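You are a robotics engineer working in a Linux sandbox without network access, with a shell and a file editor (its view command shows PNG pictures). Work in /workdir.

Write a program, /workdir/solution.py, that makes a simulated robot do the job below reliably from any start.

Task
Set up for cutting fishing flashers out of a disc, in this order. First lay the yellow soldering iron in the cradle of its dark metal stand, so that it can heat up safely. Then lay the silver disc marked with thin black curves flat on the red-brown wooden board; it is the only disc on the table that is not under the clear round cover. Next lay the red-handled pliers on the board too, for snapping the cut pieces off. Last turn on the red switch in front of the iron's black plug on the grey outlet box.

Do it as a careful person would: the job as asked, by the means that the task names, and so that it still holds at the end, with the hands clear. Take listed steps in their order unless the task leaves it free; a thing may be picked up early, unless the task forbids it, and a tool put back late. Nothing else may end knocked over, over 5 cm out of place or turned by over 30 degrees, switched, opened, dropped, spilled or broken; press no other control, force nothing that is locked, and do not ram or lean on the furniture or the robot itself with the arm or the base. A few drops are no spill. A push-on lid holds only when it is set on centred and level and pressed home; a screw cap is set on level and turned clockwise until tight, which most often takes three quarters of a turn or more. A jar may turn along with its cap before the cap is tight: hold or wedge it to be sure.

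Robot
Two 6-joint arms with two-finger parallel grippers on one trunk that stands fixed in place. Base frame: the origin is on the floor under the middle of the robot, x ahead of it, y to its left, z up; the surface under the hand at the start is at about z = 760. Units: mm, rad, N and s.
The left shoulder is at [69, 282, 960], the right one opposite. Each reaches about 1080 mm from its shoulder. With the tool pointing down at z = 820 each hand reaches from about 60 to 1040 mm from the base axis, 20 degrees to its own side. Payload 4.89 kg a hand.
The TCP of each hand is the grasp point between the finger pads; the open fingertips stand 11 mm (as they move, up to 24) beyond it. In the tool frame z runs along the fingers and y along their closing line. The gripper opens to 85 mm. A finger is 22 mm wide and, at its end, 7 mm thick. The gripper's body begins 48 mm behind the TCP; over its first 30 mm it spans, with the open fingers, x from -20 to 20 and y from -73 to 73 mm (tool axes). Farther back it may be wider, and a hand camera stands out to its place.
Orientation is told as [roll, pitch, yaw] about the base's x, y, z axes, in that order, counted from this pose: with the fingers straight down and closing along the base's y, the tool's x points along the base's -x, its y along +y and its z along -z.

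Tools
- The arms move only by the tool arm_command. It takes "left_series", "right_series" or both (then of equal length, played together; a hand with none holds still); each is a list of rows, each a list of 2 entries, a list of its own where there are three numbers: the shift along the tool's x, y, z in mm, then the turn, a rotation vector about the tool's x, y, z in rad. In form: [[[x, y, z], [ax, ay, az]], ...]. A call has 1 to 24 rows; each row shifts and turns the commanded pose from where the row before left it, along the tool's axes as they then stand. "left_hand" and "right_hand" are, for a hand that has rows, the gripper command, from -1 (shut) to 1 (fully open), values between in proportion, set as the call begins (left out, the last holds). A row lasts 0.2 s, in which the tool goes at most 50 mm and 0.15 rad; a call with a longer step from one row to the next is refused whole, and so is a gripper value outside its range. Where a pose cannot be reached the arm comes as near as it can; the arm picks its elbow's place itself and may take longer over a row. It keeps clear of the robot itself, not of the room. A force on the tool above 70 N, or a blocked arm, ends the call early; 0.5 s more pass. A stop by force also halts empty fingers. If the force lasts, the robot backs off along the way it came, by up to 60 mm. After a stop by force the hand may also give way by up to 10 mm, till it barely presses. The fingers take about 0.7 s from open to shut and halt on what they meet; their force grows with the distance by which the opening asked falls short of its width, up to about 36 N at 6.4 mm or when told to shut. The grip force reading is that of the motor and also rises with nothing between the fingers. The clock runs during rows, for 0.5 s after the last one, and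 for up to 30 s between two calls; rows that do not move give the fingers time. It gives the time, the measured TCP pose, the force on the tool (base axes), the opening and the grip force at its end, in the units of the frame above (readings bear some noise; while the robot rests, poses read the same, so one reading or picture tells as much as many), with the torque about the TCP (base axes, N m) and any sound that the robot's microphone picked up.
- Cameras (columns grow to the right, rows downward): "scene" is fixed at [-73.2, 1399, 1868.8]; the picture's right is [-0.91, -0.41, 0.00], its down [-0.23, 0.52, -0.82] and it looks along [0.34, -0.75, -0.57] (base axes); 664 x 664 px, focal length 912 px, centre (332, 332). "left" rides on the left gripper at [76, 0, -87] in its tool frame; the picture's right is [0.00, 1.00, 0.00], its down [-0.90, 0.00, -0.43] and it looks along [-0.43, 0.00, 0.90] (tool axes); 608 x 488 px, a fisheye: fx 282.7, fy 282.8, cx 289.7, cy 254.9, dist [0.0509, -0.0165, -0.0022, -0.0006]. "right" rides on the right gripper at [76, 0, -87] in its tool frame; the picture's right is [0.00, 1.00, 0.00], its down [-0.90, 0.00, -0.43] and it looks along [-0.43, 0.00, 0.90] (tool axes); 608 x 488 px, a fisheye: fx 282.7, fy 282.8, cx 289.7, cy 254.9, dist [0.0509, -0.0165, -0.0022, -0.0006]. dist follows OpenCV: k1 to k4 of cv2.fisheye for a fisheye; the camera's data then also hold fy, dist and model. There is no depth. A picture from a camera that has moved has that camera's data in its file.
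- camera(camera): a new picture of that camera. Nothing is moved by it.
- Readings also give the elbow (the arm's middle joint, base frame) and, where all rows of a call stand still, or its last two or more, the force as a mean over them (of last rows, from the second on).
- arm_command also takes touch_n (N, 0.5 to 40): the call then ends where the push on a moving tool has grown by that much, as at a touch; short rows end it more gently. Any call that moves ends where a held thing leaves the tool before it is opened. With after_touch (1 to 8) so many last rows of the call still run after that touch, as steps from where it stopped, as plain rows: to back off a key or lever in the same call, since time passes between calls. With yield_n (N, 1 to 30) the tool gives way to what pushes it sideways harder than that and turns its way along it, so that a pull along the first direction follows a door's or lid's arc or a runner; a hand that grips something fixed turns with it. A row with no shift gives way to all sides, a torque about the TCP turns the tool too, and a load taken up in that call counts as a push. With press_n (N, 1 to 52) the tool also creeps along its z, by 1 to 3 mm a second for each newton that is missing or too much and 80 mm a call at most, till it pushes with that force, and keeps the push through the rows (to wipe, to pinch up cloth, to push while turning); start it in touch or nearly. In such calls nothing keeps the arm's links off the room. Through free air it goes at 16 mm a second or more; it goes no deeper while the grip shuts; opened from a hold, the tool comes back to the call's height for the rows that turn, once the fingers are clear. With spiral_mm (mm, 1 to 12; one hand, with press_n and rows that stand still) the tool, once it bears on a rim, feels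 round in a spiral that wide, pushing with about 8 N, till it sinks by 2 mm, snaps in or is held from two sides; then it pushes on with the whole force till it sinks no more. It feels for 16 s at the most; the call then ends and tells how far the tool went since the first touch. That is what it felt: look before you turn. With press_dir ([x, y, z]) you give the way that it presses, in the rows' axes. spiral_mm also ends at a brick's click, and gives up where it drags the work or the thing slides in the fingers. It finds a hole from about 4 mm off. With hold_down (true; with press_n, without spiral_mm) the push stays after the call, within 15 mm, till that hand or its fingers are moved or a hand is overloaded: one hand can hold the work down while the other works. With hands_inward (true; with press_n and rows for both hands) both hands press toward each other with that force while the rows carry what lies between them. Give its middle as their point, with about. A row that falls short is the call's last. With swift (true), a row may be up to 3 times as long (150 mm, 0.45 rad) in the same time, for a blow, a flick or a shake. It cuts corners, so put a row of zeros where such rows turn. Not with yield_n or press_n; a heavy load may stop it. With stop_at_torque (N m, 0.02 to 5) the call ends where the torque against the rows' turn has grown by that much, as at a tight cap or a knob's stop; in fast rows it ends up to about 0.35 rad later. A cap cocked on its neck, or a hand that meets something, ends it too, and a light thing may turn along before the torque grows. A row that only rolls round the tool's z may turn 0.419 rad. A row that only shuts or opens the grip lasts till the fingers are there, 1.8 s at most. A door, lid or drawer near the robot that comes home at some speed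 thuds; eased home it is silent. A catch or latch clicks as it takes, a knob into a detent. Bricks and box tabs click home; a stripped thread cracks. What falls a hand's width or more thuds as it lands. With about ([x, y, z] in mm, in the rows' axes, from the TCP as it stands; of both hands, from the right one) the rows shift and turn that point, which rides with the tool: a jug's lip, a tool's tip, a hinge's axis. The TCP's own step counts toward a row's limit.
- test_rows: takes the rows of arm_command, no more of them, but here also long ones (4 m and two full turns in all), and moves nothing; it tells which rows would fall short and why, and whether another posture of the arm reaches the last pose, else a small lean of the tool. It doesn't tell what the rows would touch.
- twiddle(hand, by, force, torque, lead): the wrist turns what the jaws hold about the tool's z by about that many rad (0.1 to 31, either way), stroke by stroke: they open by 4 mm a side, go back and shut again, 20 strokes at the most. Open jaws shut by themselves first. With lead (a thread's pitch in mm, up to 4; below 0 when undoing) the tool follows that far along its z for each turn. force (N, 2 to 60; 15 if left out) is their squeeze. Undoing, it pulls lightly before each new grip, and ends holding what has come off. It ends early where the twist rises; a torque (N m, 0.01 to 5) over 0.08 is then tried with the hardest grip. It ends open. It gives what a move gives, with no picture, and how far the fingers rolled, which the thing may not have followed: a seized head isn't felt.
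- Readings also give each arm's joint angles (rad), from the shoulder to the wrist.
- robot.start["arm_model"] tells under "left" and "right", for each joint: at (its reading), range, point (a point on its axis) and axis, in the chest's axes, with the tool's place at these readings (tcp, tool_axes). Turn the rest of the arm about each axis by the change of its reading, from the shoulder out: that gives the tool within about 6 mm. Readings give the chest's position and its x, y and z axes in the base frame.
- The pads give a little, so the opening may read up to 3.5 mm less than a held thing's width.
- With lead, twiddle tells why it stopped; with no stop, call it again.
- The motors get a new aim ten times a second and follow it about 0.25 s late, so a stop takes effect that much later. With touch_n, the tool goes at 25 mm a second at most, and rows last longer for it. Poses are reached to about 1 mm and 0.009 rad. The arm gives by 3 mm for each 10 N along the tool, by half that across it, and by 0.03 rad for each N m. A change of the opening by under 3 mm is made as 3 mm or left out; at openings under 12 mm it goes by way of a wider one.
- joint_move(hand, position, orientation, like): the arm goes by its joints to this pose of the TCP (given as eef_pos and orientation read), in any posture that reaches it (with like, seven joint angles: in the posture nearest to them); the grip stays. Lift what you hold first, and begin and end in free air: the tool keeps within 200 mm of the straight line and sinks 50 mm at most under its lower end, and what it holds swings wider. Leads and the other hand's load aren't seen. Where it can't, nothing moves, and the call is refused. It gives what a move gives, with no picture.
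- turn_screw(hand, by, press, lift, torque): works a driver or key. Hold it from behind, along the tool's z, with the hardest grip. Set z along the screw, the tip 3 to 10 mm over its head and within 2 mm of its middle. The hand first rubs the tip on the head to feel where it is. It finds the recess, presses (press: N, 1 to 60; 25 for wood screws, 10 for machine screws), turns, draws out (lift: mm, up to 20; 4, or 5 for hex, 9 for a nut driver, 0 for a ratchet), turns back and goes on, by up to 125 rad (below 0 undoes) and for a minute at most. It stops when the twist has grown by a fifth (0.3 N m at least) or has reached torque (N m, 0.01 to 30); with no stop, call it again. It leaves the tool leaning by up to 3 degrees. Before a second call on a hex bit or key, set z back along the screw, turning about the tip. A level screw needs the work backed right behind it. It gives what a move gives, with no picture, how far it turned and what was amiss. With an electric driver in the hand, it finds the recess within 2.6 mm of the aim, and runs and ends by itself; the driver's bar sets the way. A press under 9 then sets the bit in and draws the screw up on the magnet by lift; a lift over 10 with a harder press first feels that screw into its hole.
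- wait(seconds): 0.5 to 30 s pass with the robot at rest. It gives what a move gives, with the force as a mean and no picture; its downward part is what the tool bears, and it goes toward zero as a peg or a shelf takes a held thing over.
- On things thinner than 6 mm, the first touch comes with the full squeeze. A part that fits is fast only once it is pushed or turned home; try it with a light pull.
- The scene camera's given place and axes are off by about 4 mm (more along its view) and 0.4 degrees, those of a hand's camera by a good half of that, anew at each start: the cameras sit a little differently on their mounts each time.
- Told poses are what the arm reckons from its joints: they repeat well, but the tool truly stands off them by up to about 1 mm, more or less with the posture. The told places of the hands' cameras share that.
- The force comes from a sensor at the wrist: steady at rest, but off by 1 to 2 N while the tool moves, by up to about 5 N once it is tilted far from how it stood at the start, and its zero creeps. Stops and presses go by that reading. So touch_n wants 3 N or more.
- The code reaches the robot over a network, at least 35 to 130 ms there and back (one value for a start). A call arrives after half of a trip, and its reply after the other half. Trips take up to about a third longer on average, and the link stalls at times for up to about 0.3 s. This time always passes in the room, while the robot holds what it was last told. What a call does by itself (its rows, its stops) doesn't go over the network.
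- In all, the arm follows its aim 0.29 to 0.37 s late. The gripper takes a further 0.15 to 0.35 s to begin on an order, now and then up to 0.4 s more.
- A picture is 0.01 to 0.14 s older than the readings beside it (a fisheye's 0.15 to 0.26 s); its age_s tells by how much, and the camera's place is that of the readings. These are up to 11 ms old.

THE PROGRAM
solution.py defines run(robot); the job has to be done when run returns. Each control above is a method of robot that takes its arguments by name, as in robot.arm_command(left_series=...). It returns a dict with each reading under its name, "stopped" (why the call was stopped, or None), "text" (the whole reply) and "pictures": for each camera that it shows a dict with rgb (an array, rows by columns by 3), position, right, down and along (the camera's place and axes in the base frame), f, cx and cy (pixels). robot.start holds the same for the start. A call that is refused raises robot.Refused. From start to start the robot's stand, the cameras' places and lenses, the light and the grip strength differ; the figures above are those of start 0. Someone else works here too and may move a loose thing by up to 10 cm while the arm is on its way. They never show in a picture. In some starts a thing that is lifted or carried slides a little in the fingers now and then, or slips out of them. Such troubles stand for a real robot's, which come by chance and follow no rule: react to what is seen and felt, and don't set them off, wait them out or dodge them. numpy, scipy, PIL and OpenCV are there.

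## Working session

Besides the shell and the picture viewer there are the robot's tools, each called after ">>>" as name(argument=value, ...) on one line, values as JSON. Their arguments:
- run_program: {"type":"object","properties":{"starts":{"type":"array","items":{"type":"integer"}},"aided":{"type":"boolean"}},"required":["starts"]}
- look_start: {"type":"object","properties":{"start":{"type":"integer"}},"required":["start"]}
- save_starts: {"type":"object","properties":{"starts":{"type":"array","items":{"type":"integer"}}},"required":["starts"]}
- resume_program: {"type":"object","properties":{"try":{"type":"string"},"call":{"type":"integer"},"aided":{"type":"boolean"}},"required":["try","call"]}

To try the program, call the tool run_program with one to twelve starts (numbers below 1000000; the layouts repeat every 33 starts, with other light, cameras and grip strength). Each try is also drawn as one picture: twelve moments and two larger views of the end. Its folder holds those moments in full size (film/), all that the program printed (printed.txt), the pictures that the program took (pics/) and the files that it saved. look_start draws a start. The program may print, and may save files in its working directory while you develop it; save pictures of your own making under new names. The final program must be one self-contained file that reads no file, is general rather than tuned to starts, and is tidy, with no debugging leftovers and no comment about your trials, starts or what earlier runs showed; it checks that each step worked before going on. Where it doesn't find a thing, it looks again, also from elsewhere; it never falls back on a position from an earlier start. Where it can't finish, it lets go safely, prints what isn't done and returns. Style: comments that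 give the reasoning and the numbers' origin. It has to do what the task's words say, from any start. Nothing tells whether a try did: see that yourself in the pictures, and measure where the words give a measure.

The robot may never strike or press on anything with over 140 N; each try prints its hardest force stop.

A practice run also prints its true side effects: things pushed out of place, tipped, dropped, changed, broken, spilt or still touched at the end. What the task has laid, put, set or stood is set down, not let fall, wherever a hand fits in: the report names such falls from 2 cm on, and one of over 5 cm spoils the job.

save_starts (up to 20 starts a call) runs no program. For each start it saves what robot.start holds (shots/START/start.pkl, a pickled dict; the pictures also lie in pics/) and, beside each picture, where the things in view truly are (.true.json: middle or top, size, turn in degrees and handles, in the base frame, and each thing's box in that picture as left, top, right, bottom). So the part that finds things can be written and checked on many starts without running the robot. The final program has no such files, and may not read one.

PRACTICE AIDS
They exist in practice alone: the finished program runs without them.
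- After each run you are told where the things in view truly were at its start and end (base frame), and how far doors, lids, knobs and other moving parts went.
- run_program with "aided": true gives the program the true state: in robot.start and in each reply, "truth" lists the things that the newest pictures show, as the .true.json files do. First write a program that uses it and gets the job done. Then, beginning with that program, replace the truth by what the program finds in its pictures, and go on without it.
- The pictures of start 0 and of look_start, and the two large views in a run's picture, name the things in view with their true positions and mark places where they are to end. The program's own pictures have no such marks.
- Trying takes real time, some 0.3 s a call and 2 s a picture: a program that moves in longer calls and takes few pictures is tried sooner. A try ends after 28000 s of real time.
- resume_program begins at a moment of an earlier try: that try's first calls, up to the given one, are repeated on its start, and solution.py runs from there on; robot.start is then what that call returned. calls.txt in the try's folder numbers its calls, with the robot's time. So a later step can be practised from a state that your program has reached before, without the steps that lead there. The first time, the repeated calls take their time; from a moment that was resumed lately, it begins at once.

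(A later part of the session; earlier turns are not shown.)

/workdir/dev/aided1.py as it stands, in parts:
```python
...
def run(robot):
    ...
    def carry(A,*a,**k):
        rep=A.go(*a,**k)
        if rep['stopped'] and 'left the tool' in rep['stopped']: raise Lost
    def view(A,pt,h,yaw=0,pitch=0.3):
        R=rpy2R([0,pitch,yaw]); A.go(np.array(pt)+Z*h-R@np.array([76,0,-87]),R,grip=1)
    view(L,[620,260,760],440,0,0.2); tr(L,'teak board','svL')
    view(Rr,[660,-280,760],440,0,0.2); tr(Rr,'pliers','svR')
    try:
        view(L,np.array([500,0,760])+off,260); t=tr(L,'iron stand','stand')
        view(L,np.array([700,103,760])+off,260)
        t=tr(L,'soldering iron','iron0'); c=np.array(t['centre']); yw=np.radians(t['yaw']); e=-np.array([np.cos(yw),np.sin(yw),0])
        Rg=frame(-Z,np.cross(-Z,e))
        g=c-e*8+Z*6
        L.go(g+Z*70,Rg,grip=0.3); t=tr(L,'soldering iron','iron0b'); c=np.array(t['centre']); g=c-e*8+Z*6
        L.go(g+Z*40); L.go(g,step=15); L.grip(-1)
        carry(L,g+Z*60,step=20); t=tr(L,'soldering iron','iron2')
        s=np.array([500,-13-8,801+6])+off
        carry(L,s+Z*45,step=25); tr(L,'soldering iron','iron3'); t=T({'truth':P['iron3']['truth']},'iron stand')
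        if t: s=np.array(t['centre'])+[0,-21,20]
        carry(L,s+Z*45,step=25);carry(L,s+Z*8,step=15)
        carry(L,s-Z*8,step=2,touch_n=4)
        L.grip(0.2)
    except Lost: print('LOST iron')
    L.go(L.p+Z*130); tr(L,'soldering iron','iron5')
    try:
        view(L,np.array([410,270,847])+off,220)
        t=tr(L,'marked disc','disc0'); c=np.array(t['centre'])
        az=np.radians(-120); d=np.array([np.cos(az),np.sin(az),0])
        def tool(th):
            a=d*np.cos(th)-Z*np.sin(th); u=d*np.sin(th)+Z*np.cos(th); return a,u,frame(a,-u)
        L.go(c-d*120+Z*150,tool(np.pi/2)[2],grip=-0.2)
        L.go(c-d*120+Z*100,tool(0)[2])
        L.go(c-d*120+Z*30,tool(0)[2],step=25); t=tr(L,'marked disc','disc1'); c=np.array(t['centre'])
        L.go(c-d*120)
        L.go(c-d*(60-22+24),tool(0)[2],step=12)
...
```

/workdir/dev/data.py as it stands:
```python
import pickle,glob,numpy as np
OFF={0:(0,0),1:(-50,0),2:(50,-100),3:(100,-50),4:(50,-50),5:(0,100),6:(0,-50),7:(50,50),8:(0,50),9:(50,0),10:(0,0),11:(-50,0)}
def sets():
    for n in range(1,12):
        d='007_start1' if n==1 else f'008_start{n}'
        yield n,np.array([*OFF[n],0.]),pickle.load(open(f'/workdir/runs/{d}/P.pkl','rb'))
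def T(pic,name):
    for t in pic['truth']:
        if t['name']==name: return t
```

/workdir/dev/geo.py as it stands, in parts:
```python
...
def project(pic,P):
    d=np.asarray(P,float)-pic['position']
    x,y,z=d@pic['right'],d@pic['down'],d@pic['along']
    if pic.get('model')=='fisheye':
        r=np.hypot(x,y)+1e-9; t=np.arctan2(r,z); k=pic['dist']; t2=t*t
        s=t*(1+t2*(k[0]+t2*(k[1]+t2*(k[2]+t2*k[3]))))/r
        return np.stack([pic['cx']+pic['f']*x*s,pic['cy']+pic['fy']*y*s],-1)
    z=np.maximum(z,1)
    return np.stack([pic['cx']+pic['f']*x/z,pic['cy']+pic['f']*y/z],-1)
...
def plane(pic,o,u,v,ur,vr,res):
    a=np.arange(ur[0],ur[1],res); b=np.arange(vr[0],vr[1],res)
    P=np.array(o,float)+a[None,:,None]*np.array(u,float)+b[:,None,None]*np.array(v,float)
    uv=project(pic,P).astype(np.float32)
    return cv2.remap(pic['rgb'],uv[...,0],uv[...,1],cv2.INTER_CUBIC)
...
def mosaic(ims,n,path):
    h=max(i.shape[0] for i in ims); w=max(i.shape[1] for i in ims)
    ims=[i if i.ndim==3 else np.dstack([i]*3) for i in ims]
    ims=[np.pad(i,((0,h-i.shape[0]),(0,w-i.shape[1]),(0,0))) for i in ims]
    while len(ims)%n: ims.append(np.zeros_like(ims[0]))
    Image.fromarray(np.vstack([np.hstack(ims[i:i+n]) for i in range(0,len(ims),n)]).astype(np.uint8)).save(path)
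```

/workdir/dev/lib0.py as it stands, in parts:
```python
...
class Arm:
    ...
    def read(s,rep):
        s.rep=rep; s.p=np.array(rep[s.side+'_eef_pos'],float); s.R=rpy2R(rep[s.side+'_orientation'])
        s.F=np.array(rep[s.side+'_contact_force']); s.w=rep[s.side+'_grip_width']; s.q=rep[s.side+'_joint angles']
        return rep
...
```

View /workdir/out/a.png

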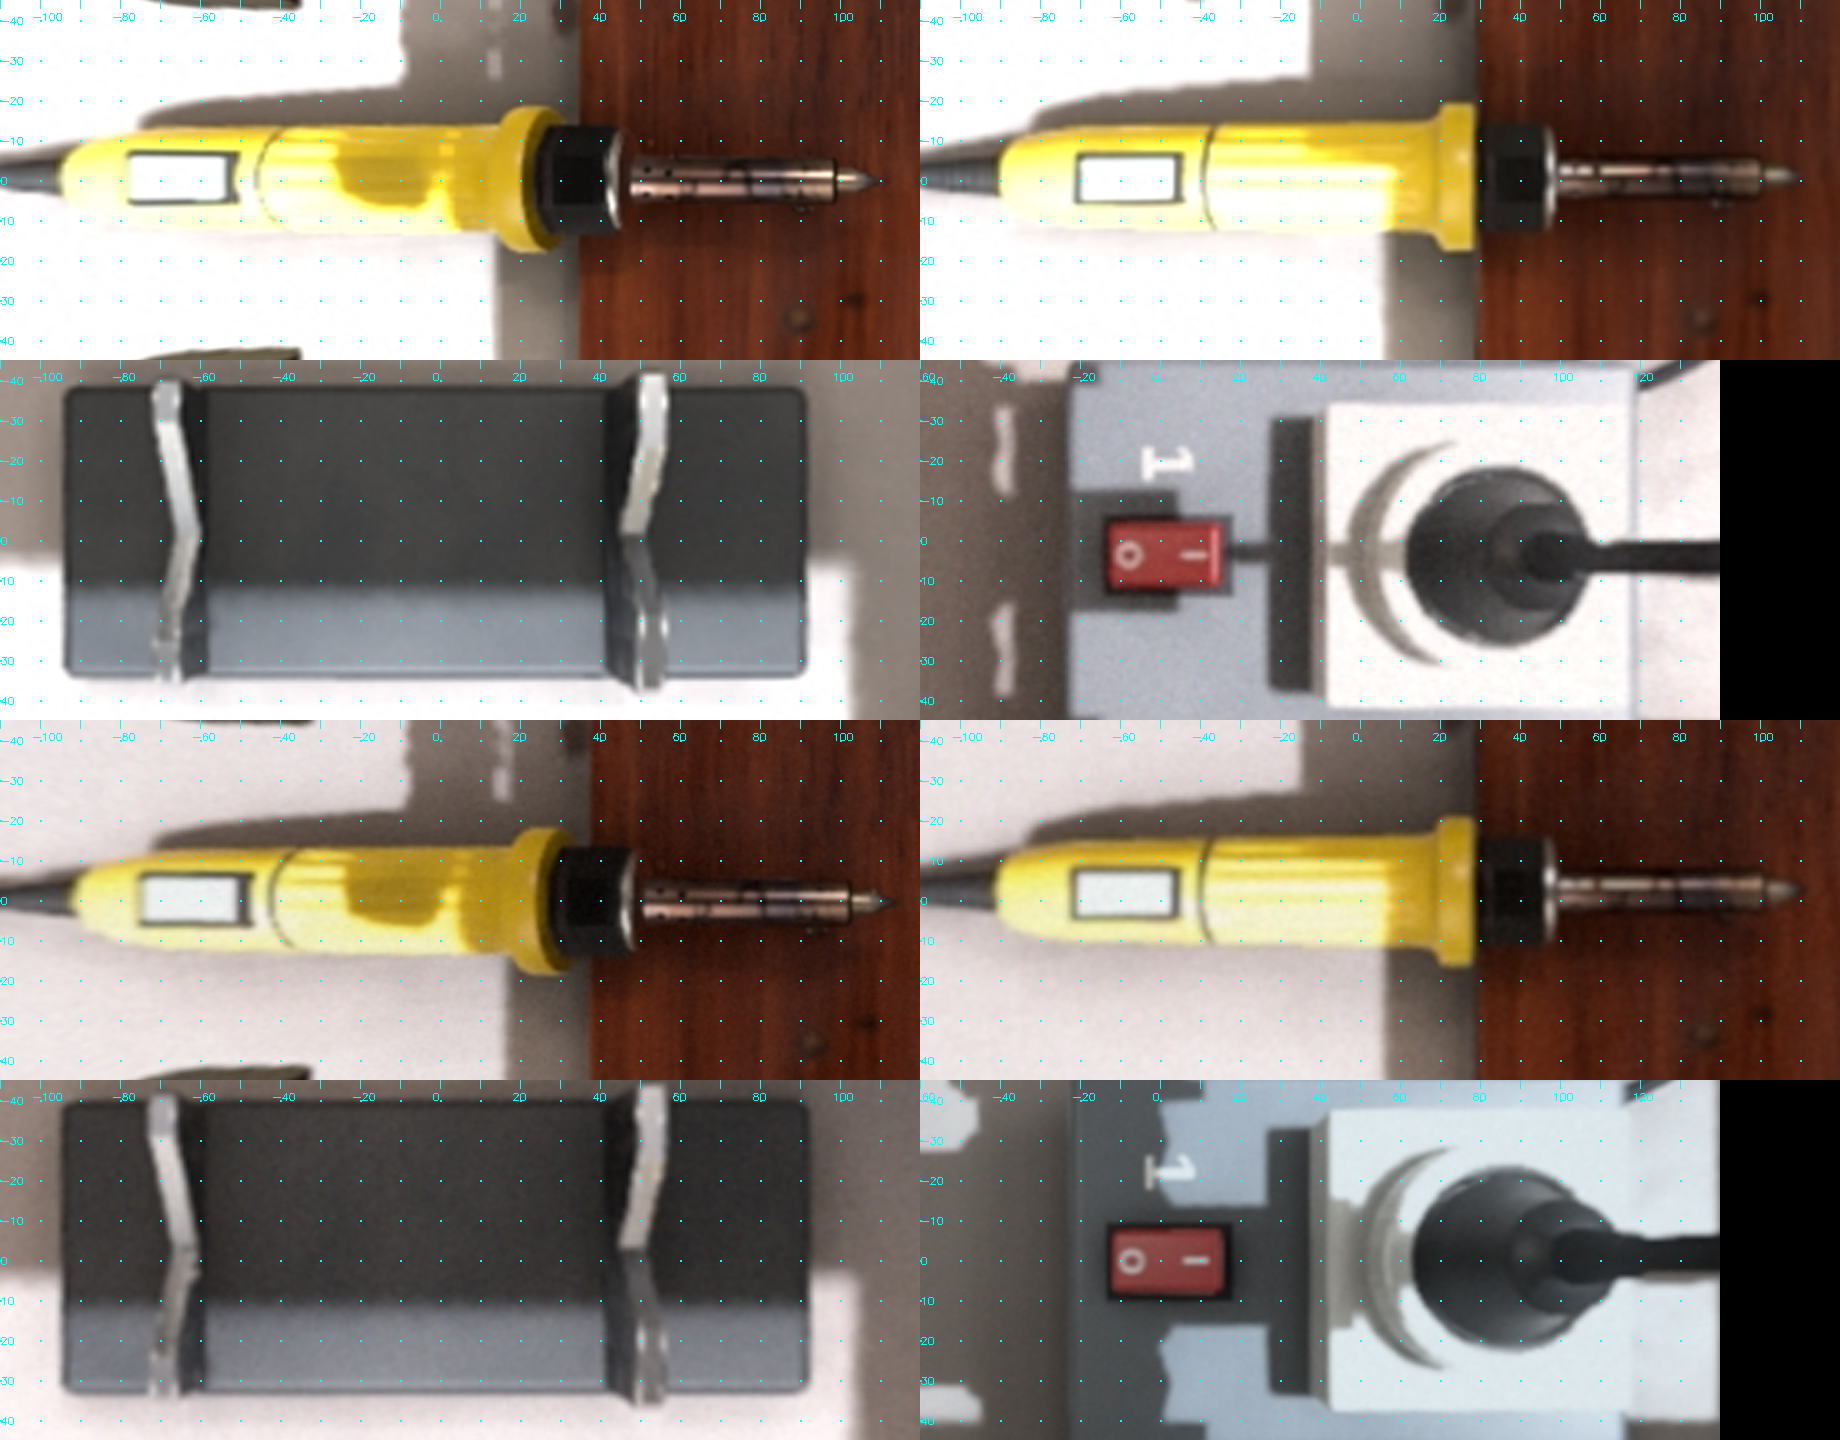

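```bash
cd /workdir && cat > dev/vis.py <<'E'
from collections import namedtuple

import cv2
import numpy as np
from scipy.optimize import minimize
from scipy.spatial.transform import Rotation

TABLE = 760.0
UP = np.array([0.0, 0.0, 1.0])
CAMERA_AT = np.array([76.0, 0.0, -87.0])
CAMERA_AXES = np.array([[0, 1, 0], [-0.90, 0, -0.43], [-0.43, 0, 0.90]])


def heading(yaw):
    return np.array([np.cos(yaw), np.sin(yaw), 0.0])


def wrap(angle):
    return (angle + np.pi) % (2 * np.pi) - np.pi


def ramp(value, zero, one):
    return np.clip((value - zero) / (one - zero), 0, 1)


class Picture:
    def __init__(self, shot, opening):
        self.shot, self.opening = shot, opening
        rgb = cv2.GaussianBlur(shot["rgb"].astype(np.float32), (0, 0), 0.8) + 4
        top, low = rgb.max(2), rgb.min(2)
        grey = np.median(rgb[(low > 0.65 * top) & (low > 55) & (top < 220)], axis=0)
        balanced = rgb * (grey.mean() / grey)
        r, g, b = cv2.split(balanced)
        reddish = ramp(1 - np.maximum(g, b) / r, 0.15, 0.40)
        orange = ramp((g - b) / np.maximum(r - b, 1), 0.10, 0.20)
        soft = cv2.GaussianBlur(balanced, (0, 0), 1.2)
        self.cues = {
            "yellow": ramp(rgb[..., :2].min(2) - rgb[..., 2], 20, 45) * ramp(g / r, 0.65, 0.78),
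            "red": reddish * (1 - orange),
            "wood": reddish * orange,
            "green": ramp(1 - np.maximum(r, b) / g, 0.08, 0.25),
            "dark": -np.log(g) / 0.4,
            "olive": np.log(soft[..., 1] / soft[..., 2]) / 0.05,
        }

    def sample(self, cue, points):
        shot = self.shot
        local = (points - shot["position"]) @ np.array([shot["right"], shot["down"], shot["along"]]).T
        radius = np.hypot(local[..., 0], local[..., 1]) + 1e-9
        angle = np.arctan2(radius, local[..., 2])
        scale = angle * np.polyval([*shot["dist"][::-1], 1], angle ** 2) / radius
        u = shot["cx"] + shot["f"] * scale * local[..., 0]
        v = shot["cy"] + shot["fy"] * scale * local[..., 1]
        values = cv2.remap(self.cues[cue], u.astype(np.float32), v.astype(np.float32),
                           cv2.INTER_LINEAR, borderValue=np.nan)
        sight = local @ CAMERA_AXES
        share = (CAMERA_AT[0] - 14) / np.maximum(-sight[..., 0], 1e-9)
        y, z = np.abs(share * sight[..., 1]), share * sight[..., 2] + CAMERA_AT[2]
        behind_hand = (share < 1) & (z < 28) & ((1.3 * y > self.opening / 2) | (z < -38))
        return np.where(behind_hand | (angle > 1.05), np.nan, values)


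Edge = namedtuple("Edge", "cue points normals")
Thing = namedtuple("Thing", "name edges heights enough")


def polygon(cue, corners, z=0.0, spacing=8.0):
    corners = np.array(corners, float)
    points, normals = [], []
    for a, b in zip(corners, np.roll(corners, -1, axis=0)):
        length = np.linalg.norm(b - a)
        count = max(1, round(length / spacing))
        for k in range(count):
            points.append([*(a + (b - a) * (k + 0.5) / count), z])
            normals.append([(b - a)[1] / length, (a - b)[0] / length, 0])
    return Edge(cue, np.array(points), np.array(normals))


def profile(cue, half, **options):
    return polygon(cue, [(x, -y) for x, y in half] + half[::-1], **options)


def circle(cue, radius, x=0.0, z=0.0, count=24):
    normals = np.array([heading(2 * np.pi * k / count) for k in range(count)])
    return Edge(cue, radius * normals + [x, 0, z], normals)


def handle(side):
    outer = [(-86, 26), (-45, 26.5), (-20, 24.7), (14, 19.5)]
    inner = [(14, 5), (-10, 10.5), (-45, 14), (-86, 15.5)]
    return polygon("red", [(x, side * y) for x, y in outer + inner][::-side])


def plates():
    tops = [(x, side * y, z) for side in (-1, 1)
            for x, y, z in [(-60, 12, 31), (-60, 22, 39), (-60, 30, 42), (47, 13, 48), (47, 22, 54), (47, 30, 54)]]
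    normals = np.array([[1.0, 0, 0], [-1.0, 0, 0]]).repeat(len(tops), axis=0)
    return Edge("dark", np.tile(tops, (2, 1)) - 2.5 * normals, normals)


IRON = Thing("soldering iron",
             [profile("yellow", [(-91, 6), (-78, 11), (-55, 13.5), (17, 13.5), (20, 18.5), (29, 18.5)], spacing=6)],
             [TABLE + 22], 0.5)
STAND = Thing("iron stand", [profile("dark", [(-95, 37.5), (95, 37.5)], z=6, spacing=12)], [TABLE], 0.6)
STAND_PLATES = STAND._replace(edges=STAND.edges + [plates()])
BOARD = Thing("wooden board", [profile("wood", [(-200, 150), (200, 150)], spacing=25)], [TABLE + 12], 0.5)
DISC = Thing("marked disc", [circle("olive", 60, count=48), circle("green", 17)], TABLE + np.arange(20, 150, 20), 0.4)
PLIERS = Thing("pliers", [handle(1), handle(-1)], [TABLE + 8], 0.4)
SWITCH = Thing("switch", [profile("red", [(-14, 8), (14, 8)], spacing=5), circle("dark", 19, x=74, z=28)], [TABLE + 46], 0.5)


def turned(vectors, pose):
    return vectors @ Rotation.from_euler("yz", [-pose[4], pose[3]]).as_matrix().T


def agreement(steps):
    seen = np.isfinite(steps).sum(axis=0)
    return np.nansum(np.clip(steps, -1, 1), axis=0) / np.maximum(seen, 0.6 * len(steps))


def match(picture, thing, pose, gap):
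    scores = []
    offsets = gap * np.array([-1, -2 / 3, -1 / 3, 1 / 3, 2 / 3, 1])[:, None, None]
    for edge in thing.edges:
        values = picture.sample(edge.cue, pose[:3] + turned(edge.points + offsets * edge.normals, pose))
        scores.append(agreement((values[:3] - values[:2:-1]).ravel()))
    return np.array(scores)


def refine(picture, thing, pose, free=(0, 1, 3), gaps=(8, 4)):
    pose, free = np.array(pose, float), list(free)
    unit = np.array([1, 1, 2, 0.015, 0.03])[free]

    def cost(change, gap):
        trial = pose.copy()
        trial[free] += change * unit
        return -match(picture, thing, trial, gap).mean()

    for gap in gaps:
        simplex = np.vstack([np.zeros(len(free)), np.eye(len(free)) * gap / 2])
        pose[free] += unit * minimize(cost, simplex[0], args=(gap,), method="Nelder-Mead",
                                      options={"initial_simplex": simplex, "xatol": 0.1}).x
    return pose, match(picture, thing, pose, gaps[-1]).min()


def search(picture, thing, centre, span):
    size = max(np.hypot(*edge.points[:, :2].T).max() for edge in thing.edges)
    cell = max(2.5, size / 35)
    count, border = int(2 * span / cell), int(size / cell) + 4
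    line = (np.arange(count + 2 * border) - border - count / 2) * cell
    grid = np.stack(np.meshgrid(centre[0] + line, centre[1] + line, [0.0], indexing="ij"), -1)[:, :, 0]
    turns = [0.0] if len(thing.heights) > 1 else np.arange(0, 2 * np.pi, np.pi / 30)
    found = []
    for height in thing.heights:
        maps = [picture.sample(edge.cue, grid + (height + edge.points[:, 2].mean()) * UP) for edge in thing.edges]
        for yaw in turns:
            pose = np.array([0, 0, height, yaw, 0.0])
            scores = []
            for edge, values in zip(thing.edges, maps):
                def shifted(offset):
                    cells = np.rint(turned(edge.points / cell + offset * edge.normals, pose)[:, :2]).astype(int) + border
                    return np.array([values[i:i + count, j:j + count] for i, j in cells])
                scores.append(agreement(shifted(-2) - shifted(2)))
            score = np.min(scores, axis=0)
            i, j = np.unravel_index(score.argmax(), score.shape)
            pose[:2] = grid[i + border, j + border, :2]
            found.append((score[i, j], pose))
    found.sort(key=lambda entry: -entry[0])
    free = (0, 1, 2) if len(thing.heights) > 1 else (0, 1, 3)
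    fits = [refine(picture, thing, pose, free, gaps=(3 * cell, 1.5 * cell)) for _, pose in found[:4]]
    return max(fits, key=lambda fit: fit[1])
E
cat > dev/evalvis.py <<'E'
import sys,time; sys.path.insert(0,'/workdir/dev')
from data import *; from vis import *
np.set_printoptions(suppress=True,precision=1,linewidth=200)
CASES={'iron':(IRON,'soldering iron',180,['svL','svR','iron0','iron0b']),'stand':(STAND,'iron stand',180,['svL','svR','stand']),'board':(BOARD,'teak board',0,['svL','disc11']),
 'disc':(DISC,'marked disc',0,['svL','disc0']),'pliers':(PLIERS,'pliers',0,['svR','pl0','pl1','pl2']),'switch':(SWITCH,'first outlet switch',0,['svR','sw0'])}
for nm in sys.argv[1:]:
    th,tn,dy,keys=CASES[nm]; print(nm,keys); t0=time.time()
    for n,o,P in sets():
        s='%2d'%n
        for k in keys:
            if k not in P or T(P[k],tn) is None: s+=' | --'; continue
            t=T(P[k],tn); pic=Picture(P[k],P[k]['tcp'][2])
            pose,sc=search(pic,th,P[k]['position'],400 if k[:2]=='sv' or nm=='board' else 150)
            d=pose[:3]-t['centre']; ya=np.degrees(wrap(pose[3]-np.radians(t.get('yaw',0)+dy)))
            s+=' | %5.1f %5.1f %5.1f %6.1f s%.2f'%(*d,ya,sc)
        print(s)
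    print('time',time.time()-t0)
E
python3 dev/evalvis.py iron stand
```

```text
iron ['svL', 'svR', 'iron0', 'iron0b']
 1 |  -2.2  -4.7   0.0   -1.1 s0.67 |   1.5 -10.8   0.0   -0.7 s0.54 |  -1.1   1.1   0.0   -0.7 s0.72 |  -0.7  -3.6   0.0    0.9 s0.63
 2 |  -8.4  -3.7   0.0   -0.5 s0.48 |  -2.9  -7.3   0.0   -2.3 s0.48 |  -2.8  -0.9   0.0   -1.0 s0.94 |  -3.1  -0.8   0.0   -0.8 s0.78
 3 | -591.4 -191.7   0.0  -90.0 s0.00 | -111.3 -318.0   0.0  -91.5 s0.20 |   0.9  -1.1   0.0   -2.4 s0.85 |  -0.5  -4.9   0.0   -3.4 s0.80
 4 |  -5.5  -0.7   0.0   -1.0 s0.61 |  -0.8  -6.0   0.0   -1.6 s0.53 |   0.6   0.1   0.0   -0.6 s0.92 |   1.1  -3.9   0.0    0.2 s0.73
 5 |   1.9  -1.8   0.0   -2.1 s0.60 |  -0.2 -68.1   0.0 -175.9 s0.46 |   3.7  -0.1   0.0   -0.4 s0.95 |  -2.1  -7.0   0.0    1.0 s0.64
 6 |  -3.3  -9.4   0.0   -2.6 s0.60 |  -3.2  -3.5   0.0   -1.2 s0.54 |   0.5  -1.0   0.0   -0.5 s0.94 |  -2.9  -4.1   0.0    0.6 s0.68
 7 |  -6.8  -4.4   0.0   -2.5 s0.76 |  -1.1 -44.6   0.0 -176.0 s0.44 |  -2.4   1.0   0.0   -0.4 s0.93 |  -0.3  -0.9   0.0    0.2 s0.76
 8 |  -2.8  -6.5   0.0   -1.7 s0.73 |  -5.3 -15.4   0.0   -1.2 s0.57 |   1.0  -1.6   0.0   -0.4 s0.89 |   0.5  -5.7   0.0    0.3 s0.74
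 9 |  -4.9  -1.4   0.0   -2.2 s0.52 |  -0.5 -66.8   0.0 -175.5 s0.42 |   0.1   2.4   0.0   -0.4 s0.92 |  -0.1  -6.3   0.0   -0.2 s0.81
10 |   1.6  -8.6   0.0   -2.5 s0.59 |  -1.2  -3.4   0.0   -1.7 s0.48 |   4.8  -0.7   0.0   -0.7 s0.94 |  -1.9  -8.5   0.0    0.7 s0.63
11 |  -2.3  -2.8   0.0   -1.0 s0.57 |   3.9 -15.2   0.0    0.1 s0.65 |  -1.8   2.1   0.0   -0.2 s0.92 |   2.2   0.9   0.0    1.2 s0.61
time 60.48846745491028
stand ['svL', 'svR', 'stand']
 1 |  -0.5  -0.2 -27.0  179.6 s0.91 | -- |  -1.8  -0.3 -27.0  179.5 s0.94
 2 | -- | -- |  -2.4  -0.6 -27.0   -0.3 s0.95
 3 | -- |  -3.2   3.0 -27.0   -0.2 s0.91 |  -0.4  -3.9 -27.0  179.4 s0.85
 4 |  -1.5   0.8 -27.0   -0.0 s0.90 | -- |   0.1  -0.1 -27.0   -0.4 s0.95
 5 |   3.4  -0.6 -27.0   -0.1 s0.88 | -- |   2.6  -0.7 -27.0    0.2 s0.91
 6 |  -2.2  -3.0 -27.0    0.2 s0.92 | -- |  -2.0  -4.4 -27.0   -0.5 s0.96
 7 |  -4.3  -0.8 -27.0   -0.1 s0.92 | -- |  -2.9  -0.2 -27.0  179.9 s0.95
 8 |  -1.4  -4.9 -27.0    0.0 s0.93 | -- |   1.1  -2.0 -27.0    0.1 s0.95
 9 |  -3.4  -0.3 -27.0    0.1 s0.88 | -- |  -0.7   0.9 -27.0   -0.1 s0.84
10 |   2.5  -3.8 -27.0  179.8 s0.90 | -- |   3.9  -2.5 -27.0   -0.5 s0.93
11 |   1.4   2.9 -27.0 -180.0 s0.88 | -- |  -2.5   1.7 -27.0   -0.2 s0.93
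time 23.32535409927368
```

```bash
cd /workdir && python3 dev/evalvis.py board disc pliers switch
```

```text
board ['svL', 'disc11']
 1 |  -0.9  -2.6   6.0   -0.2 s0.87 |  -1.2  -3.1   6.0  179.5 s0.81
 2 |  -4.0  -0.9   6.0    0.2 s0.96 |  -3.2  -2.2   6.0  179.8 s0.83
 3 |  -1.1  -2.9   6.0  179.3 s0.94 |  -1.4  -6.2   6.0  179.2 s0.68
 4 |  -2.7  -1.1   6.0  179.9 s0.87 |  -0.5  -2.8   6.0  179.8 s0.81
 5 |   1.7  -0.5   6.0    0.2 s0.94 |   3.9  -1.4   6.0   -0.5 s0.77
 6 |  -2.9  -3.7   6.0  179.9 s0.92 |  -3.3  -3.2   6.0   -0.3 s0.82
 7 |  -5.6  -1.9   6.0    0.1 s0.90 |  -3.7  -0.0   6.0 -179.3 s0.80
 8 |  -2.8  -5.7   6.0 -180.0 s0.87 |   0.3  -3.5   6.0 -179.9 s0.80
 9 |  -1.0   2.0   6.0  179.7 s0.98 |  -1.9   0.4   6.0  179.8 s0.84
10 |   3.5  -6.0   6.0   -0.4 s0.89 |   4.3  -4.4   6.0   -0.7 s0.78
11 |  -1.3   0.1   6.0 -180.0 s0.89 |  -2.4   0.0   6.0  179.9 s0.81
time 11.366401433944702
disc ['svL', 'disc0']
 1 |  15.6  -0.4  17.9   90.0 s0.27 |  -0.3   1.0   0.3   90.0 s0.31
 2 |  -0.2  -0.1   4.4   90.0 s0.34 |  -2.3  -1.2   2.8   90.0 s0.35
 3 |   0.2  -0.6   6.8   90.0 s0.19 |   0.1  -2.2   8.3   90.0 s0.47
 4 |   1.3   0.5   0.2   90.0 s-0.00 |   0.3  -0.0  -0.4   90.0 s0.30
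 5 |  10.4  -5.8  11.2   90.0 s0.38 |   2.6   0.1   3.2   90.0 s0.40
 6 |   1.0  -1.7   3.7   90.0 s0.11 |  -1.3  -1.5   1.8   90.0 s0.34
 7 |  -1.6  -2.7   3.5   90.0 s0.29 |  -2.6  -0.0   1.8   90.0 s0.32
 8 |   4.3  -6.0   7.7   90.0 s0.30 |   0.4  -1.5   0.8   90.0 s0.29
 9 |   0.2   2.3   7.5   90.0 s0.30 |  -0.0   2.0   6.8   90.0 s0.29
10 |   6.2  -2.4   2.1   90.0 s0.27 |   3.7  -0.7   1.0   90.0 s0.32
11 |  13.8  -0.5  14.5   90.0 s0.32 |  -2.4   1.3   0.2   90.0 s0.34
time 14.230796337127686
pliers ['svR', 'pl0', 'pl1', 'pl2']
 1 |   8.1  -2.3   0.0   -0.6 s0.62 |   8.5  -2.1   0.0    0.1 s0.77 |   8.8   3.9   0.0    0.1 s0.77 |   8.3   4.3   0.0    0.0 s0.74
 2 |   7.6   4.7   0.0   -0.2 s0.71 |   7.0   2.3   0.0    0.1 s0.85 |   6.9  -0.0   0.0    0.2 s0.88 |  10.3  -2.5   0.0  -26.8 s0.19
 3 |   5.8  -0.4   0.0    0.2 s0.70 |   7.3  -1.8   0.0    0.1 s0.80 |   9.4   2.1   0.0    0.1 s0.81 |   9.6   2.3   0.0    0.2 s0.78
 4 |   6.6   1.3   0.0   -0.3 s0.72 |   6.6   0.8   0.0   -0.0 s0.83 |   5.4   2.0   0.0    0.1 s0.86 |  11.4  -2.4   0.0   -3.4 s0.12
 5 |   5.7  -0.9   0.0   -0.2 s0.72 |   6.7   0.1   0.0   -0.0 s0.76 |   7.0  -0.2   0.0   -0.1 s0.80 |   6.9  -0.1   0.0   -0.2 s0.76
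 6 |   3.0  -1.1   0.0   -0.8 s0.64 |   5.2  -0.9   0.0   -0.1 s0.74 |   8.8   1.2   0.0    0.2 s0.73 |   8.3   2.1   0.0   -0.5 s0.73
 7 |   9.2   0.6   0.0    0.0 s0.74 |   9.2   1.5   0.0    0.2 s0.81 |   7.1   2.4   0.0    0.1 s0.86 |   6.5   2.0   0.0    0.1 s0.83
 8 |   4.7  -0.5   0.0    0.2 s0.74 |   5.6  -0.4   0.0    0.1 s0.85 |   8.6  -0.2   0.0   -0.1 s0.88 |   7.7   0.5   0.0   -0.1 s0.93
 9 |   8.5   2.1   0.0    0.0 s0.73 |   7.8  -0.3   0.0   -0.0 s0.86 |   8.3   2.1   0.0    0.4 s0.90 | 182.8 -55.3   0.0  165.2 s0.16
10 |   6.1   3.4   0.0   -0.2 s0.74 |   6.2   3.2   0.0   -0.2 s0.79 |   3.7   0.1   0.0    0.1 s0.85 |   4.9   0.2   0.0    1.1 s0.77
11 |  15.1   1.1   0.0    0.0 s0.70 |  11.2  -0.5   0.0    0.2 s0.86 |   7.4   4.7   0.0    0.0 s0.89 |   7.1   5.4   0.0   -0.2 s0.90
time 45.21197462081909
switch ['svR', 'sw0']
 1 |   1.1  -3.2   4.0    0.8 s0.77 |   0.8  -3.7   4.0    1.0 s0.90
 2 |  -4.5   2.4   4.0    0.4 s0.56 |  -1.9   1.6   4.0    0.2 s0.85
 3 |  -3.6   0.8   4.0   -1.1 s0.83 |  -2.3  -1.0   4.0    0.0 s0.90
 4 |  -3.0  -0.1   4.0    0.1 s0.71 |  -1.1  -1.6   4.0   -0.0 s0.91
 5 |  -2.6 -207.9   4.0   -0.2 s0.72 |  -1.3  -1.3   4.0   -0.1 s0.92
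 6 |  -3.2  -0.5   4.0    0.2 s0.74 |  -1.9   0.6   4.0   -0.5 s0.87
 7 |  -1.1  -1.6   4.0    0.4 s0.70 |   0.8  -0.3   4.0    0.2 s0.91
 8 |  -5.9  -3.8   4.0    0.3 s0.85 |  -3.6  -1.6   4.0    0.2 s0.89
 9 |  -2.3  -0.4   4.0    0.1 s0.67 |  -0.9   0.2   4.0   -0.3 s0.88
10 |  -2.3   1.8   4.0    0.3 s0.74 |  -0.9   1.4   4.0   -1.1 s0.92
11 |   3.1  -2.5   4.0   -0.1 s0.76 |   2.5  -1.0   4.0    0.0 s0.86
time 25.180047512054443
```

```bash
cd /workdir && cat > /tmp/b.py <<'E'
import sys; sys.path.insert(0,'dev')
from geo import *; from data import *; import vis
ims=[]
for n,o,P in sets():
    if n in (1,4,6,9):
        p=P['disc0']; ur=vr=(-90,90)
        im=plane(p,o+[410,270,847],[0,1,0],[1,0,0],ur,vr,.5); ims.append(im)
        f=cv2.GaussianBlur(im.astype(np.float32),(0,0),2)+4; l=np.log(f); c=l[180,270]
        for v in (l[...,1]-c[1])*.3,(l[...,1]-l[...,2])-(c[1]-c[2]),(l[...,0]-l[...,1])-(c[0]-c[1]),(2*l[...,1]-l[...,0]-l[...,2])-(2*c[1]-c[0]-c[2]):
            ims.append(np.clip(128+v*1500,0,255).astype(np.uint8))
    if n==5: 
        pic=vis.Picture(P['svR'],85); Image.fromarray(P['svR']['rgb']).save('out/b.png')
mosaic(ims,5,'out/a.png')
E
python3 /tmp/b.py
```

```text
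(no output)
```

View /workdir/out/a.png

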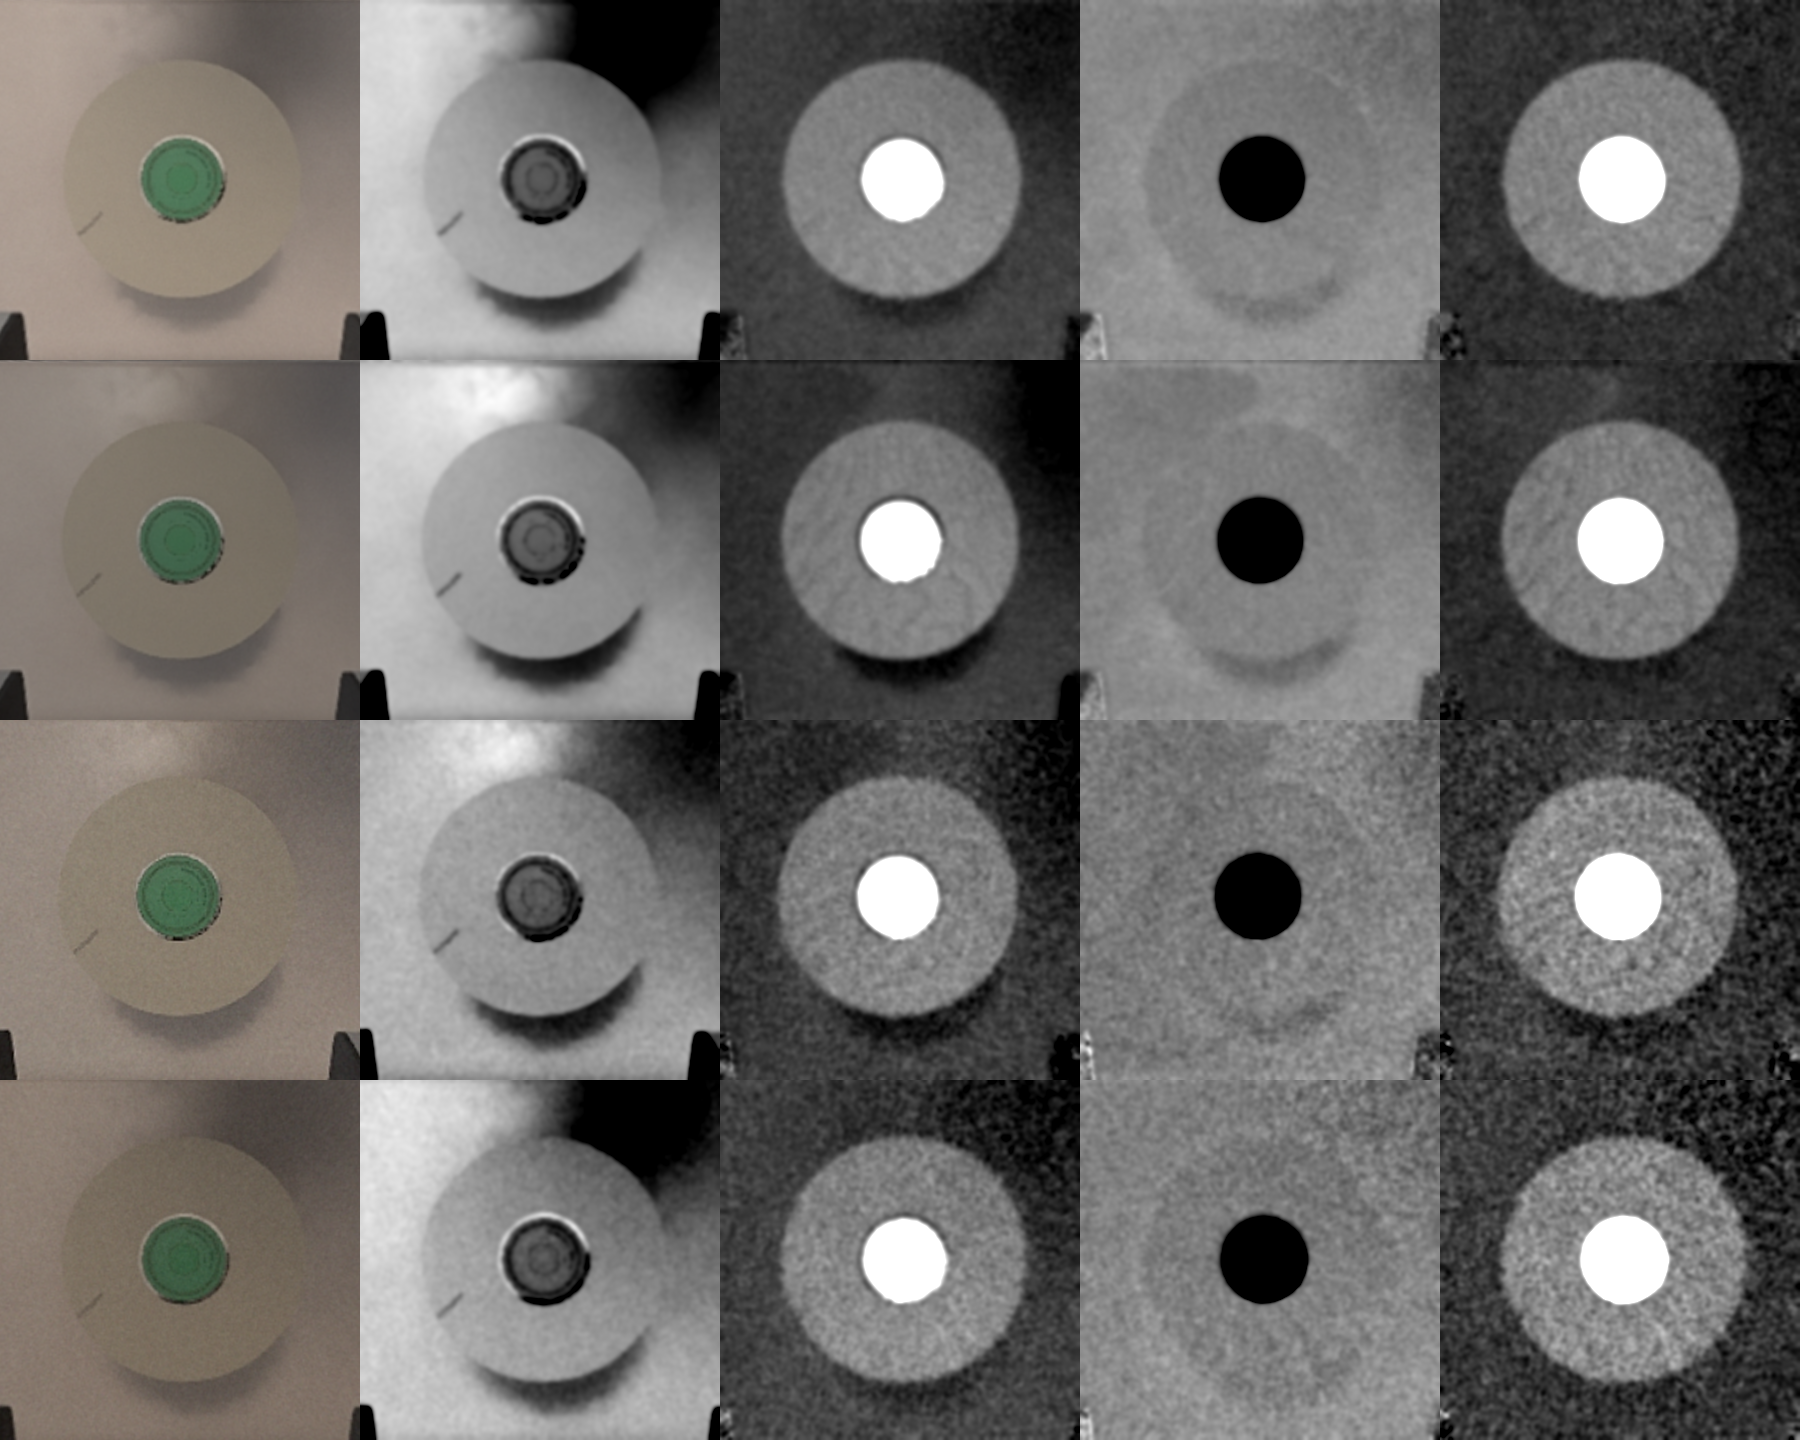

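View /workdir/out/b.png

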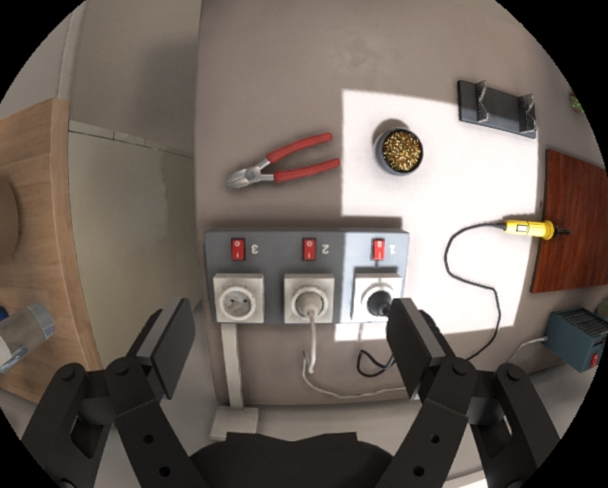

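```bash
cd /workdir && python3 - <<'E'
s=open('dev/vis.py').read()
s=s.replace('''            "dark": -np.log(g) / 0.4,''','''            "black": ramp(g / grey.mean(), 0.85, 0.6),
            "dark": -np.log(g) / 0.4,''')
s=s.replace('circle("green", 17)','circle("green", 20.5)').replace('circle("dark", 19, x=74, z=28)','circle("black", 20, x=76, z=28)')
s=s.replace('soft[..., 2]) / 0.05','soft[..., 2]) / 0.04')
s=s.replace('''    return pose, match(picture, thing, pose, gaps[-1]).min()''','''    return pose, match(picture, thing, pose, gaps[0]).min()''')
open('dev/vis.py','w').write(s)
E
python3 dev/evalvis.py disc switch iron
```

```text
disc ['svL', 'disc0']
 1 |  35.9  -4.8  54.1   90.0 s0.20 |  -0.6   0.8  -3.3   90.0 s0.55
 2 |  -4.0  -1.9  -3.8   90.0 s0.39 |  -2.9  -0.9  -1.5   90.0 s0.59
 3 |  -1.1  -0.7   4.4   90.0 s0.17 |   0.5  -3.0   3.8   90.0 s0.98
 4 |   1.0   0.6  -0.2   90.0 s0.00 |  -0.0  -0.0  -4.2   90.0 s0.49
 5 |   7.3  -3.7   2.9   90.0 s0.39 |   2.5  -0.1  -1.4   90.0 s0.68
 6 |   0.1  -2.5  -1.3   90.0 s0.11 |  -2.0  -1.2  -2.2   90.0 s0.56
 7 |  -4.2  -1.4  -2.6   90.0 s0.32 |  -3.0  -0.3  -1.4   90.0 s0.54
 8 |   0.7  -4.6  -0.4   90.0 s0.29 |   0.4  -1.4  -2.3   90.0 s0.54
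 9 |  -3.1   2.2   1.4   90.0 s0.34 |  -0.4   2.1   3.6   90.0 s0.49
10 |   2.3  -2.2  -5.5   90.0 s0.29 |   3.4  -0.7  -2.6   90.0 s0.56
11 |  22.8  -1.6  31.0   90.0 s0.25 |  -2.7   1.2  -3.2   90.0 s0.57
time 13.379748344421387
switch ['svR', 'sw0']
 1 |   0.8  -3.6   4.0   -2.3 s0.45 |  -0.6  -3.5   4.0    4.5 s0.42
 2 |  -4.6   2.5   4.0    3.6 s0.41 | -120.1 -58.8   4.0   74.1 s0.48
 3 |  -4.5   0.8   4.0   -1.0 s0.70 |  -2.8  -1.0   4.0    0.3 s0.84
 4 |  -3.4   0.3   4.0    3.1 s0.39 |   5.8 -105.9   4.0  -84.5 s0.45
 5 | -156.2 -90.0   4.0  -50.0 s0.37 |  -1.6  -1.3   4.0    2.9 s0.47
 6 |  -3.7  -0.3   4.0    4.1 s0.41 |  -2.8   0.5   4.0   -2.2 s0.65
 7 |  -1.3  -1.6   4.0    0.4 s0.49 |   0.8  -0.1   4.0    2.8 s0.38
 8 |  -6.2  -3.7   4.0   -2.6 s0.50 |  -2.5  -1.8   4.0  174.7 s0.38
 9 | -104.8 -135.8   4.0  -30.1 s0.39 | -119.2 -59.5   4.0   75.3 s0.49
10 |   2.0 -97.6   4.0  -44.3 s0.45 |  -1.4   1.5   4.0   -1.3 s0.42
11 |  11.4 -107.8   4.0  -86.3 s0.41 | -93.1 -63.0   4.0   89.0 s0.58
time 22.588427782058716
iron ['svL', 'svR', 'iron0', 'iron0b']
 1 |  -2.2  -4.7   0.0   -1.1 s0.78 |   1.5 -10.8   0.0   -0.7 s0.75 |  -1.1   1.1   0.0   -0.7 s0.75 |  -0.7  -3.6   0.0    0.7 s0.68
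 2 |  -8.4  -3.7   0.0   -0.5 s0.25 |  -2.9  -7.3   0.0   -2.3 s0.65 |  -2.8  -0.9   0.0   -0.9 s0.96 |  -3.1  -0.8   0.0   -0.8 s0.85
 3 | -591.4 -191.7   0.0  -90.0 s0.00 | -111.3 -318.0   0.0  -91.5 s0.25 |   0.9  -1.1   0.0   -2.4 s0.92 |  -0.4  -4.2   0.0   -3.5 s0.92
 4 |  -5.5  -0.7   0.0   -1.0 s0.37 |  -0.8  -6.0   0.0   -1.6 s0.66 |   0.6   0.1   0.0   -0.6 s0.94 |   1.0  -4.0   0.0   -0.2 s0.80
 5 |   1.8  -1.8   0.0   -2.1 s0.75 |  -0.2 -67.8   0.0 -175.9 s0.57 |   3.7  -0.1   0.0   -0.5 s0.94 |  -1.9  -7.7   0.0    0.8 s0.69
 6 |  -3.3  -9.4   0.0   -2.6 s0.74 |  -3.2  -3.3   0.0   -1.2 s0.67 |   0.5  -1.0   0.0   -0.5 s0.94 |  -2.9  -4.5   0.0    0.7 s0.73
 7 |  -6.7  -4.3   0.0   -2.5 s0.85 |  -1.1 -44.6   0.0 -176.0 s0.56 |  -2.4   1.0   0.0   -0.4 s0.92 |  -0.3  -0.9   0.0    0.2 s0.81
 8 |  -2.8  -6.5   0.0   -1.7 s0.85 |  -5.3 -15.4   0.0   -1.2 s0.76 |   1.0  -1.6   0.0   -0.4 s0.85 |   0.5  -5.7   0.0    0.3 s0.79
 9 |  -4.9  -1.4   0.0   -2.2 s0.29 |  -0.5 -66.8   0.0 -175.5 s0.54 |   0.2   2.4   0.0   -0.4 s0.89 |  -0.1  -6.2   0.0   -0.1 s0.83
10 |   1.6  -8.6   0.0   -2.5 s0.74 |  -1.4  -2.9   0.0   -1.7 s0.61 |   4.8  -0.7   0.0   -0.7 s0.93 |  -1.9  -8.5   0.0    0.5 s0.68
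11 |  -2.4  -2.7   0.0   -0.9 s0.72 |   3.9 -15.2   0.0    0.1 s0.76 |  -1.8   2.1   0.0   -0.2 s0.94 |   2.2   0.1   0.0    1.2 s0.66
time 62.73335576057434
```

```bash
cd /workdir && python3 - <<'E'
s=open('dev/vis.py').read()
s=s.replace('''"black": ramp(g / grey.mean(), 0.85, 0.6),''','''"black": -np.log(g) / 1.2,''')
s=s.replace('circle("black", 20, x=76, z=28)','circle("black", 20, x=75, z=28)')
open('dev/vis.py','w').write(s)
E
python3 dev/evalvis.py switch; cat > /tmp/b.py <<'E'
import sys; sys.path.insert(0,'dev')
from data import *; from vis import *
np.set_printoptions(suppress=True,precision=2,linewidth=200)
for n,o,P in sets():
    s=''
    for k in 'svR','sw0':
        pic=Picture(P[k],85)
        for dy in 0,-103,-206:
            pose,sc=refine(pic,SWITCH,np.r_[o+[751,-247+dy,806],0,0]); s+=str(match(pic,SWITCH,pose,8))
        s+=' | '
    print(n,s)
E
python3 /tmp/b.py
```

```text
switch ['svR', 'sw0']
 1 |   0.5  -3.3   4.0    0.2 s0.68 |  -0.1  -3.8   4.0    0.0 s0.79
 2 |  -5.1   2.5   4.0   -0.1 s0.60 |  -1.8   1.7   4.0   -0.5 s0.59
 3 |  -4.0   0.8   4.0   -0.4 s0.84 |  -2.5  -1.0   4.0    0.2 s0.89
 4 |  -3.5  -0.1   4.0    0.1 s0.73 |  -2.0  -1.6   4.0   -0.3 s0.77
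 5 |  -2.3  -3.3   4.0    0.8 s0.47 |  -1.8  -1.3   4.0   -0.2 s0.80
 6 |  -3.5  -0.6   4.0    0.3 s0.71 |  -2.2   0.5   4.0   -0.5 s0.76
 7 |  -1.4  -1.5   4.0    0.5 s0.71 |   0.2  -0.3   4.0    0.3 s0.78
 8 |  -6.5  -4.0   4.0    0.5 s0.82 |  -3.9  -1.7   4.0    0.5 s0.78
 9 |  -2.5  -0.2   4.0   -0.2 s0.63 |  -1.6   0.2   4.0   -0.2 s0.78
10 |  -2.8   1.8   4.0    0.0 s0.74 |  -1.8   1.5   4.0   -0.2 s0.77
11 |   2.4  -2.5   4.0    0.3 s0.71 |   2.2  -0.9   4.0    0.1 s0.69
time 26.221567392349243
1 [0.68 0.84][0.86 0.1 ][0.81 0.16] | [0.79 0.87][0.81 0.  ][0.74 0.  ] | 
2 [0.6  0.72][0.   0.33][0. 0.] | [0.78 0.58][0.89 0.  ][0.83 0.  ] | 
3 [0.84 0.87][0.85 0.07][0. 0.] | [0.88 0.96][0.79 0.  ][0.97 0.  ] | 
4 [0.73 0.78][ 0.3  -0.07][0. 0.] | [0.79 0.77][0.86 0.  ][0.76 0.  ] | 
5 [0.79 0.47][0.89 0.22][0.88 0.29] | [0.8  0.92][0.77 0.  ][0.73 0.  ] | 
6 [0.71 0.79][0.86 0.02][0.74 0.  ] | [0.76 0.91][0.77 0.  ][0.73 0.  ] | 
7 [0.71 0.81][0.87 0.11][0.18 0.18] | [0.78 0.84][0.85 0.  ][0.76 0.  ] | 
8 [0.82 0.82][0.86 0.11][0.83 0.19] | [0.81 0.77][0.87 0.  ][0.76 0.  ] | 
9 [0.63 0.68][0.85 0.1 ][0. 0.] | [0.78 0.8 ][0.88 0.  ][0.78 0.  ] | 
10 [0.74 0.78][0.89 0.06][0.89 0.  ] | [0.77 0.88][0.85 0.  ][0.75 0.  ] | 
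11 [0.71 0.78][0.87 0.09][0.85 0.13] | [0.79 0.68][0.88 0.  ][0.77 0.  ] | 
```

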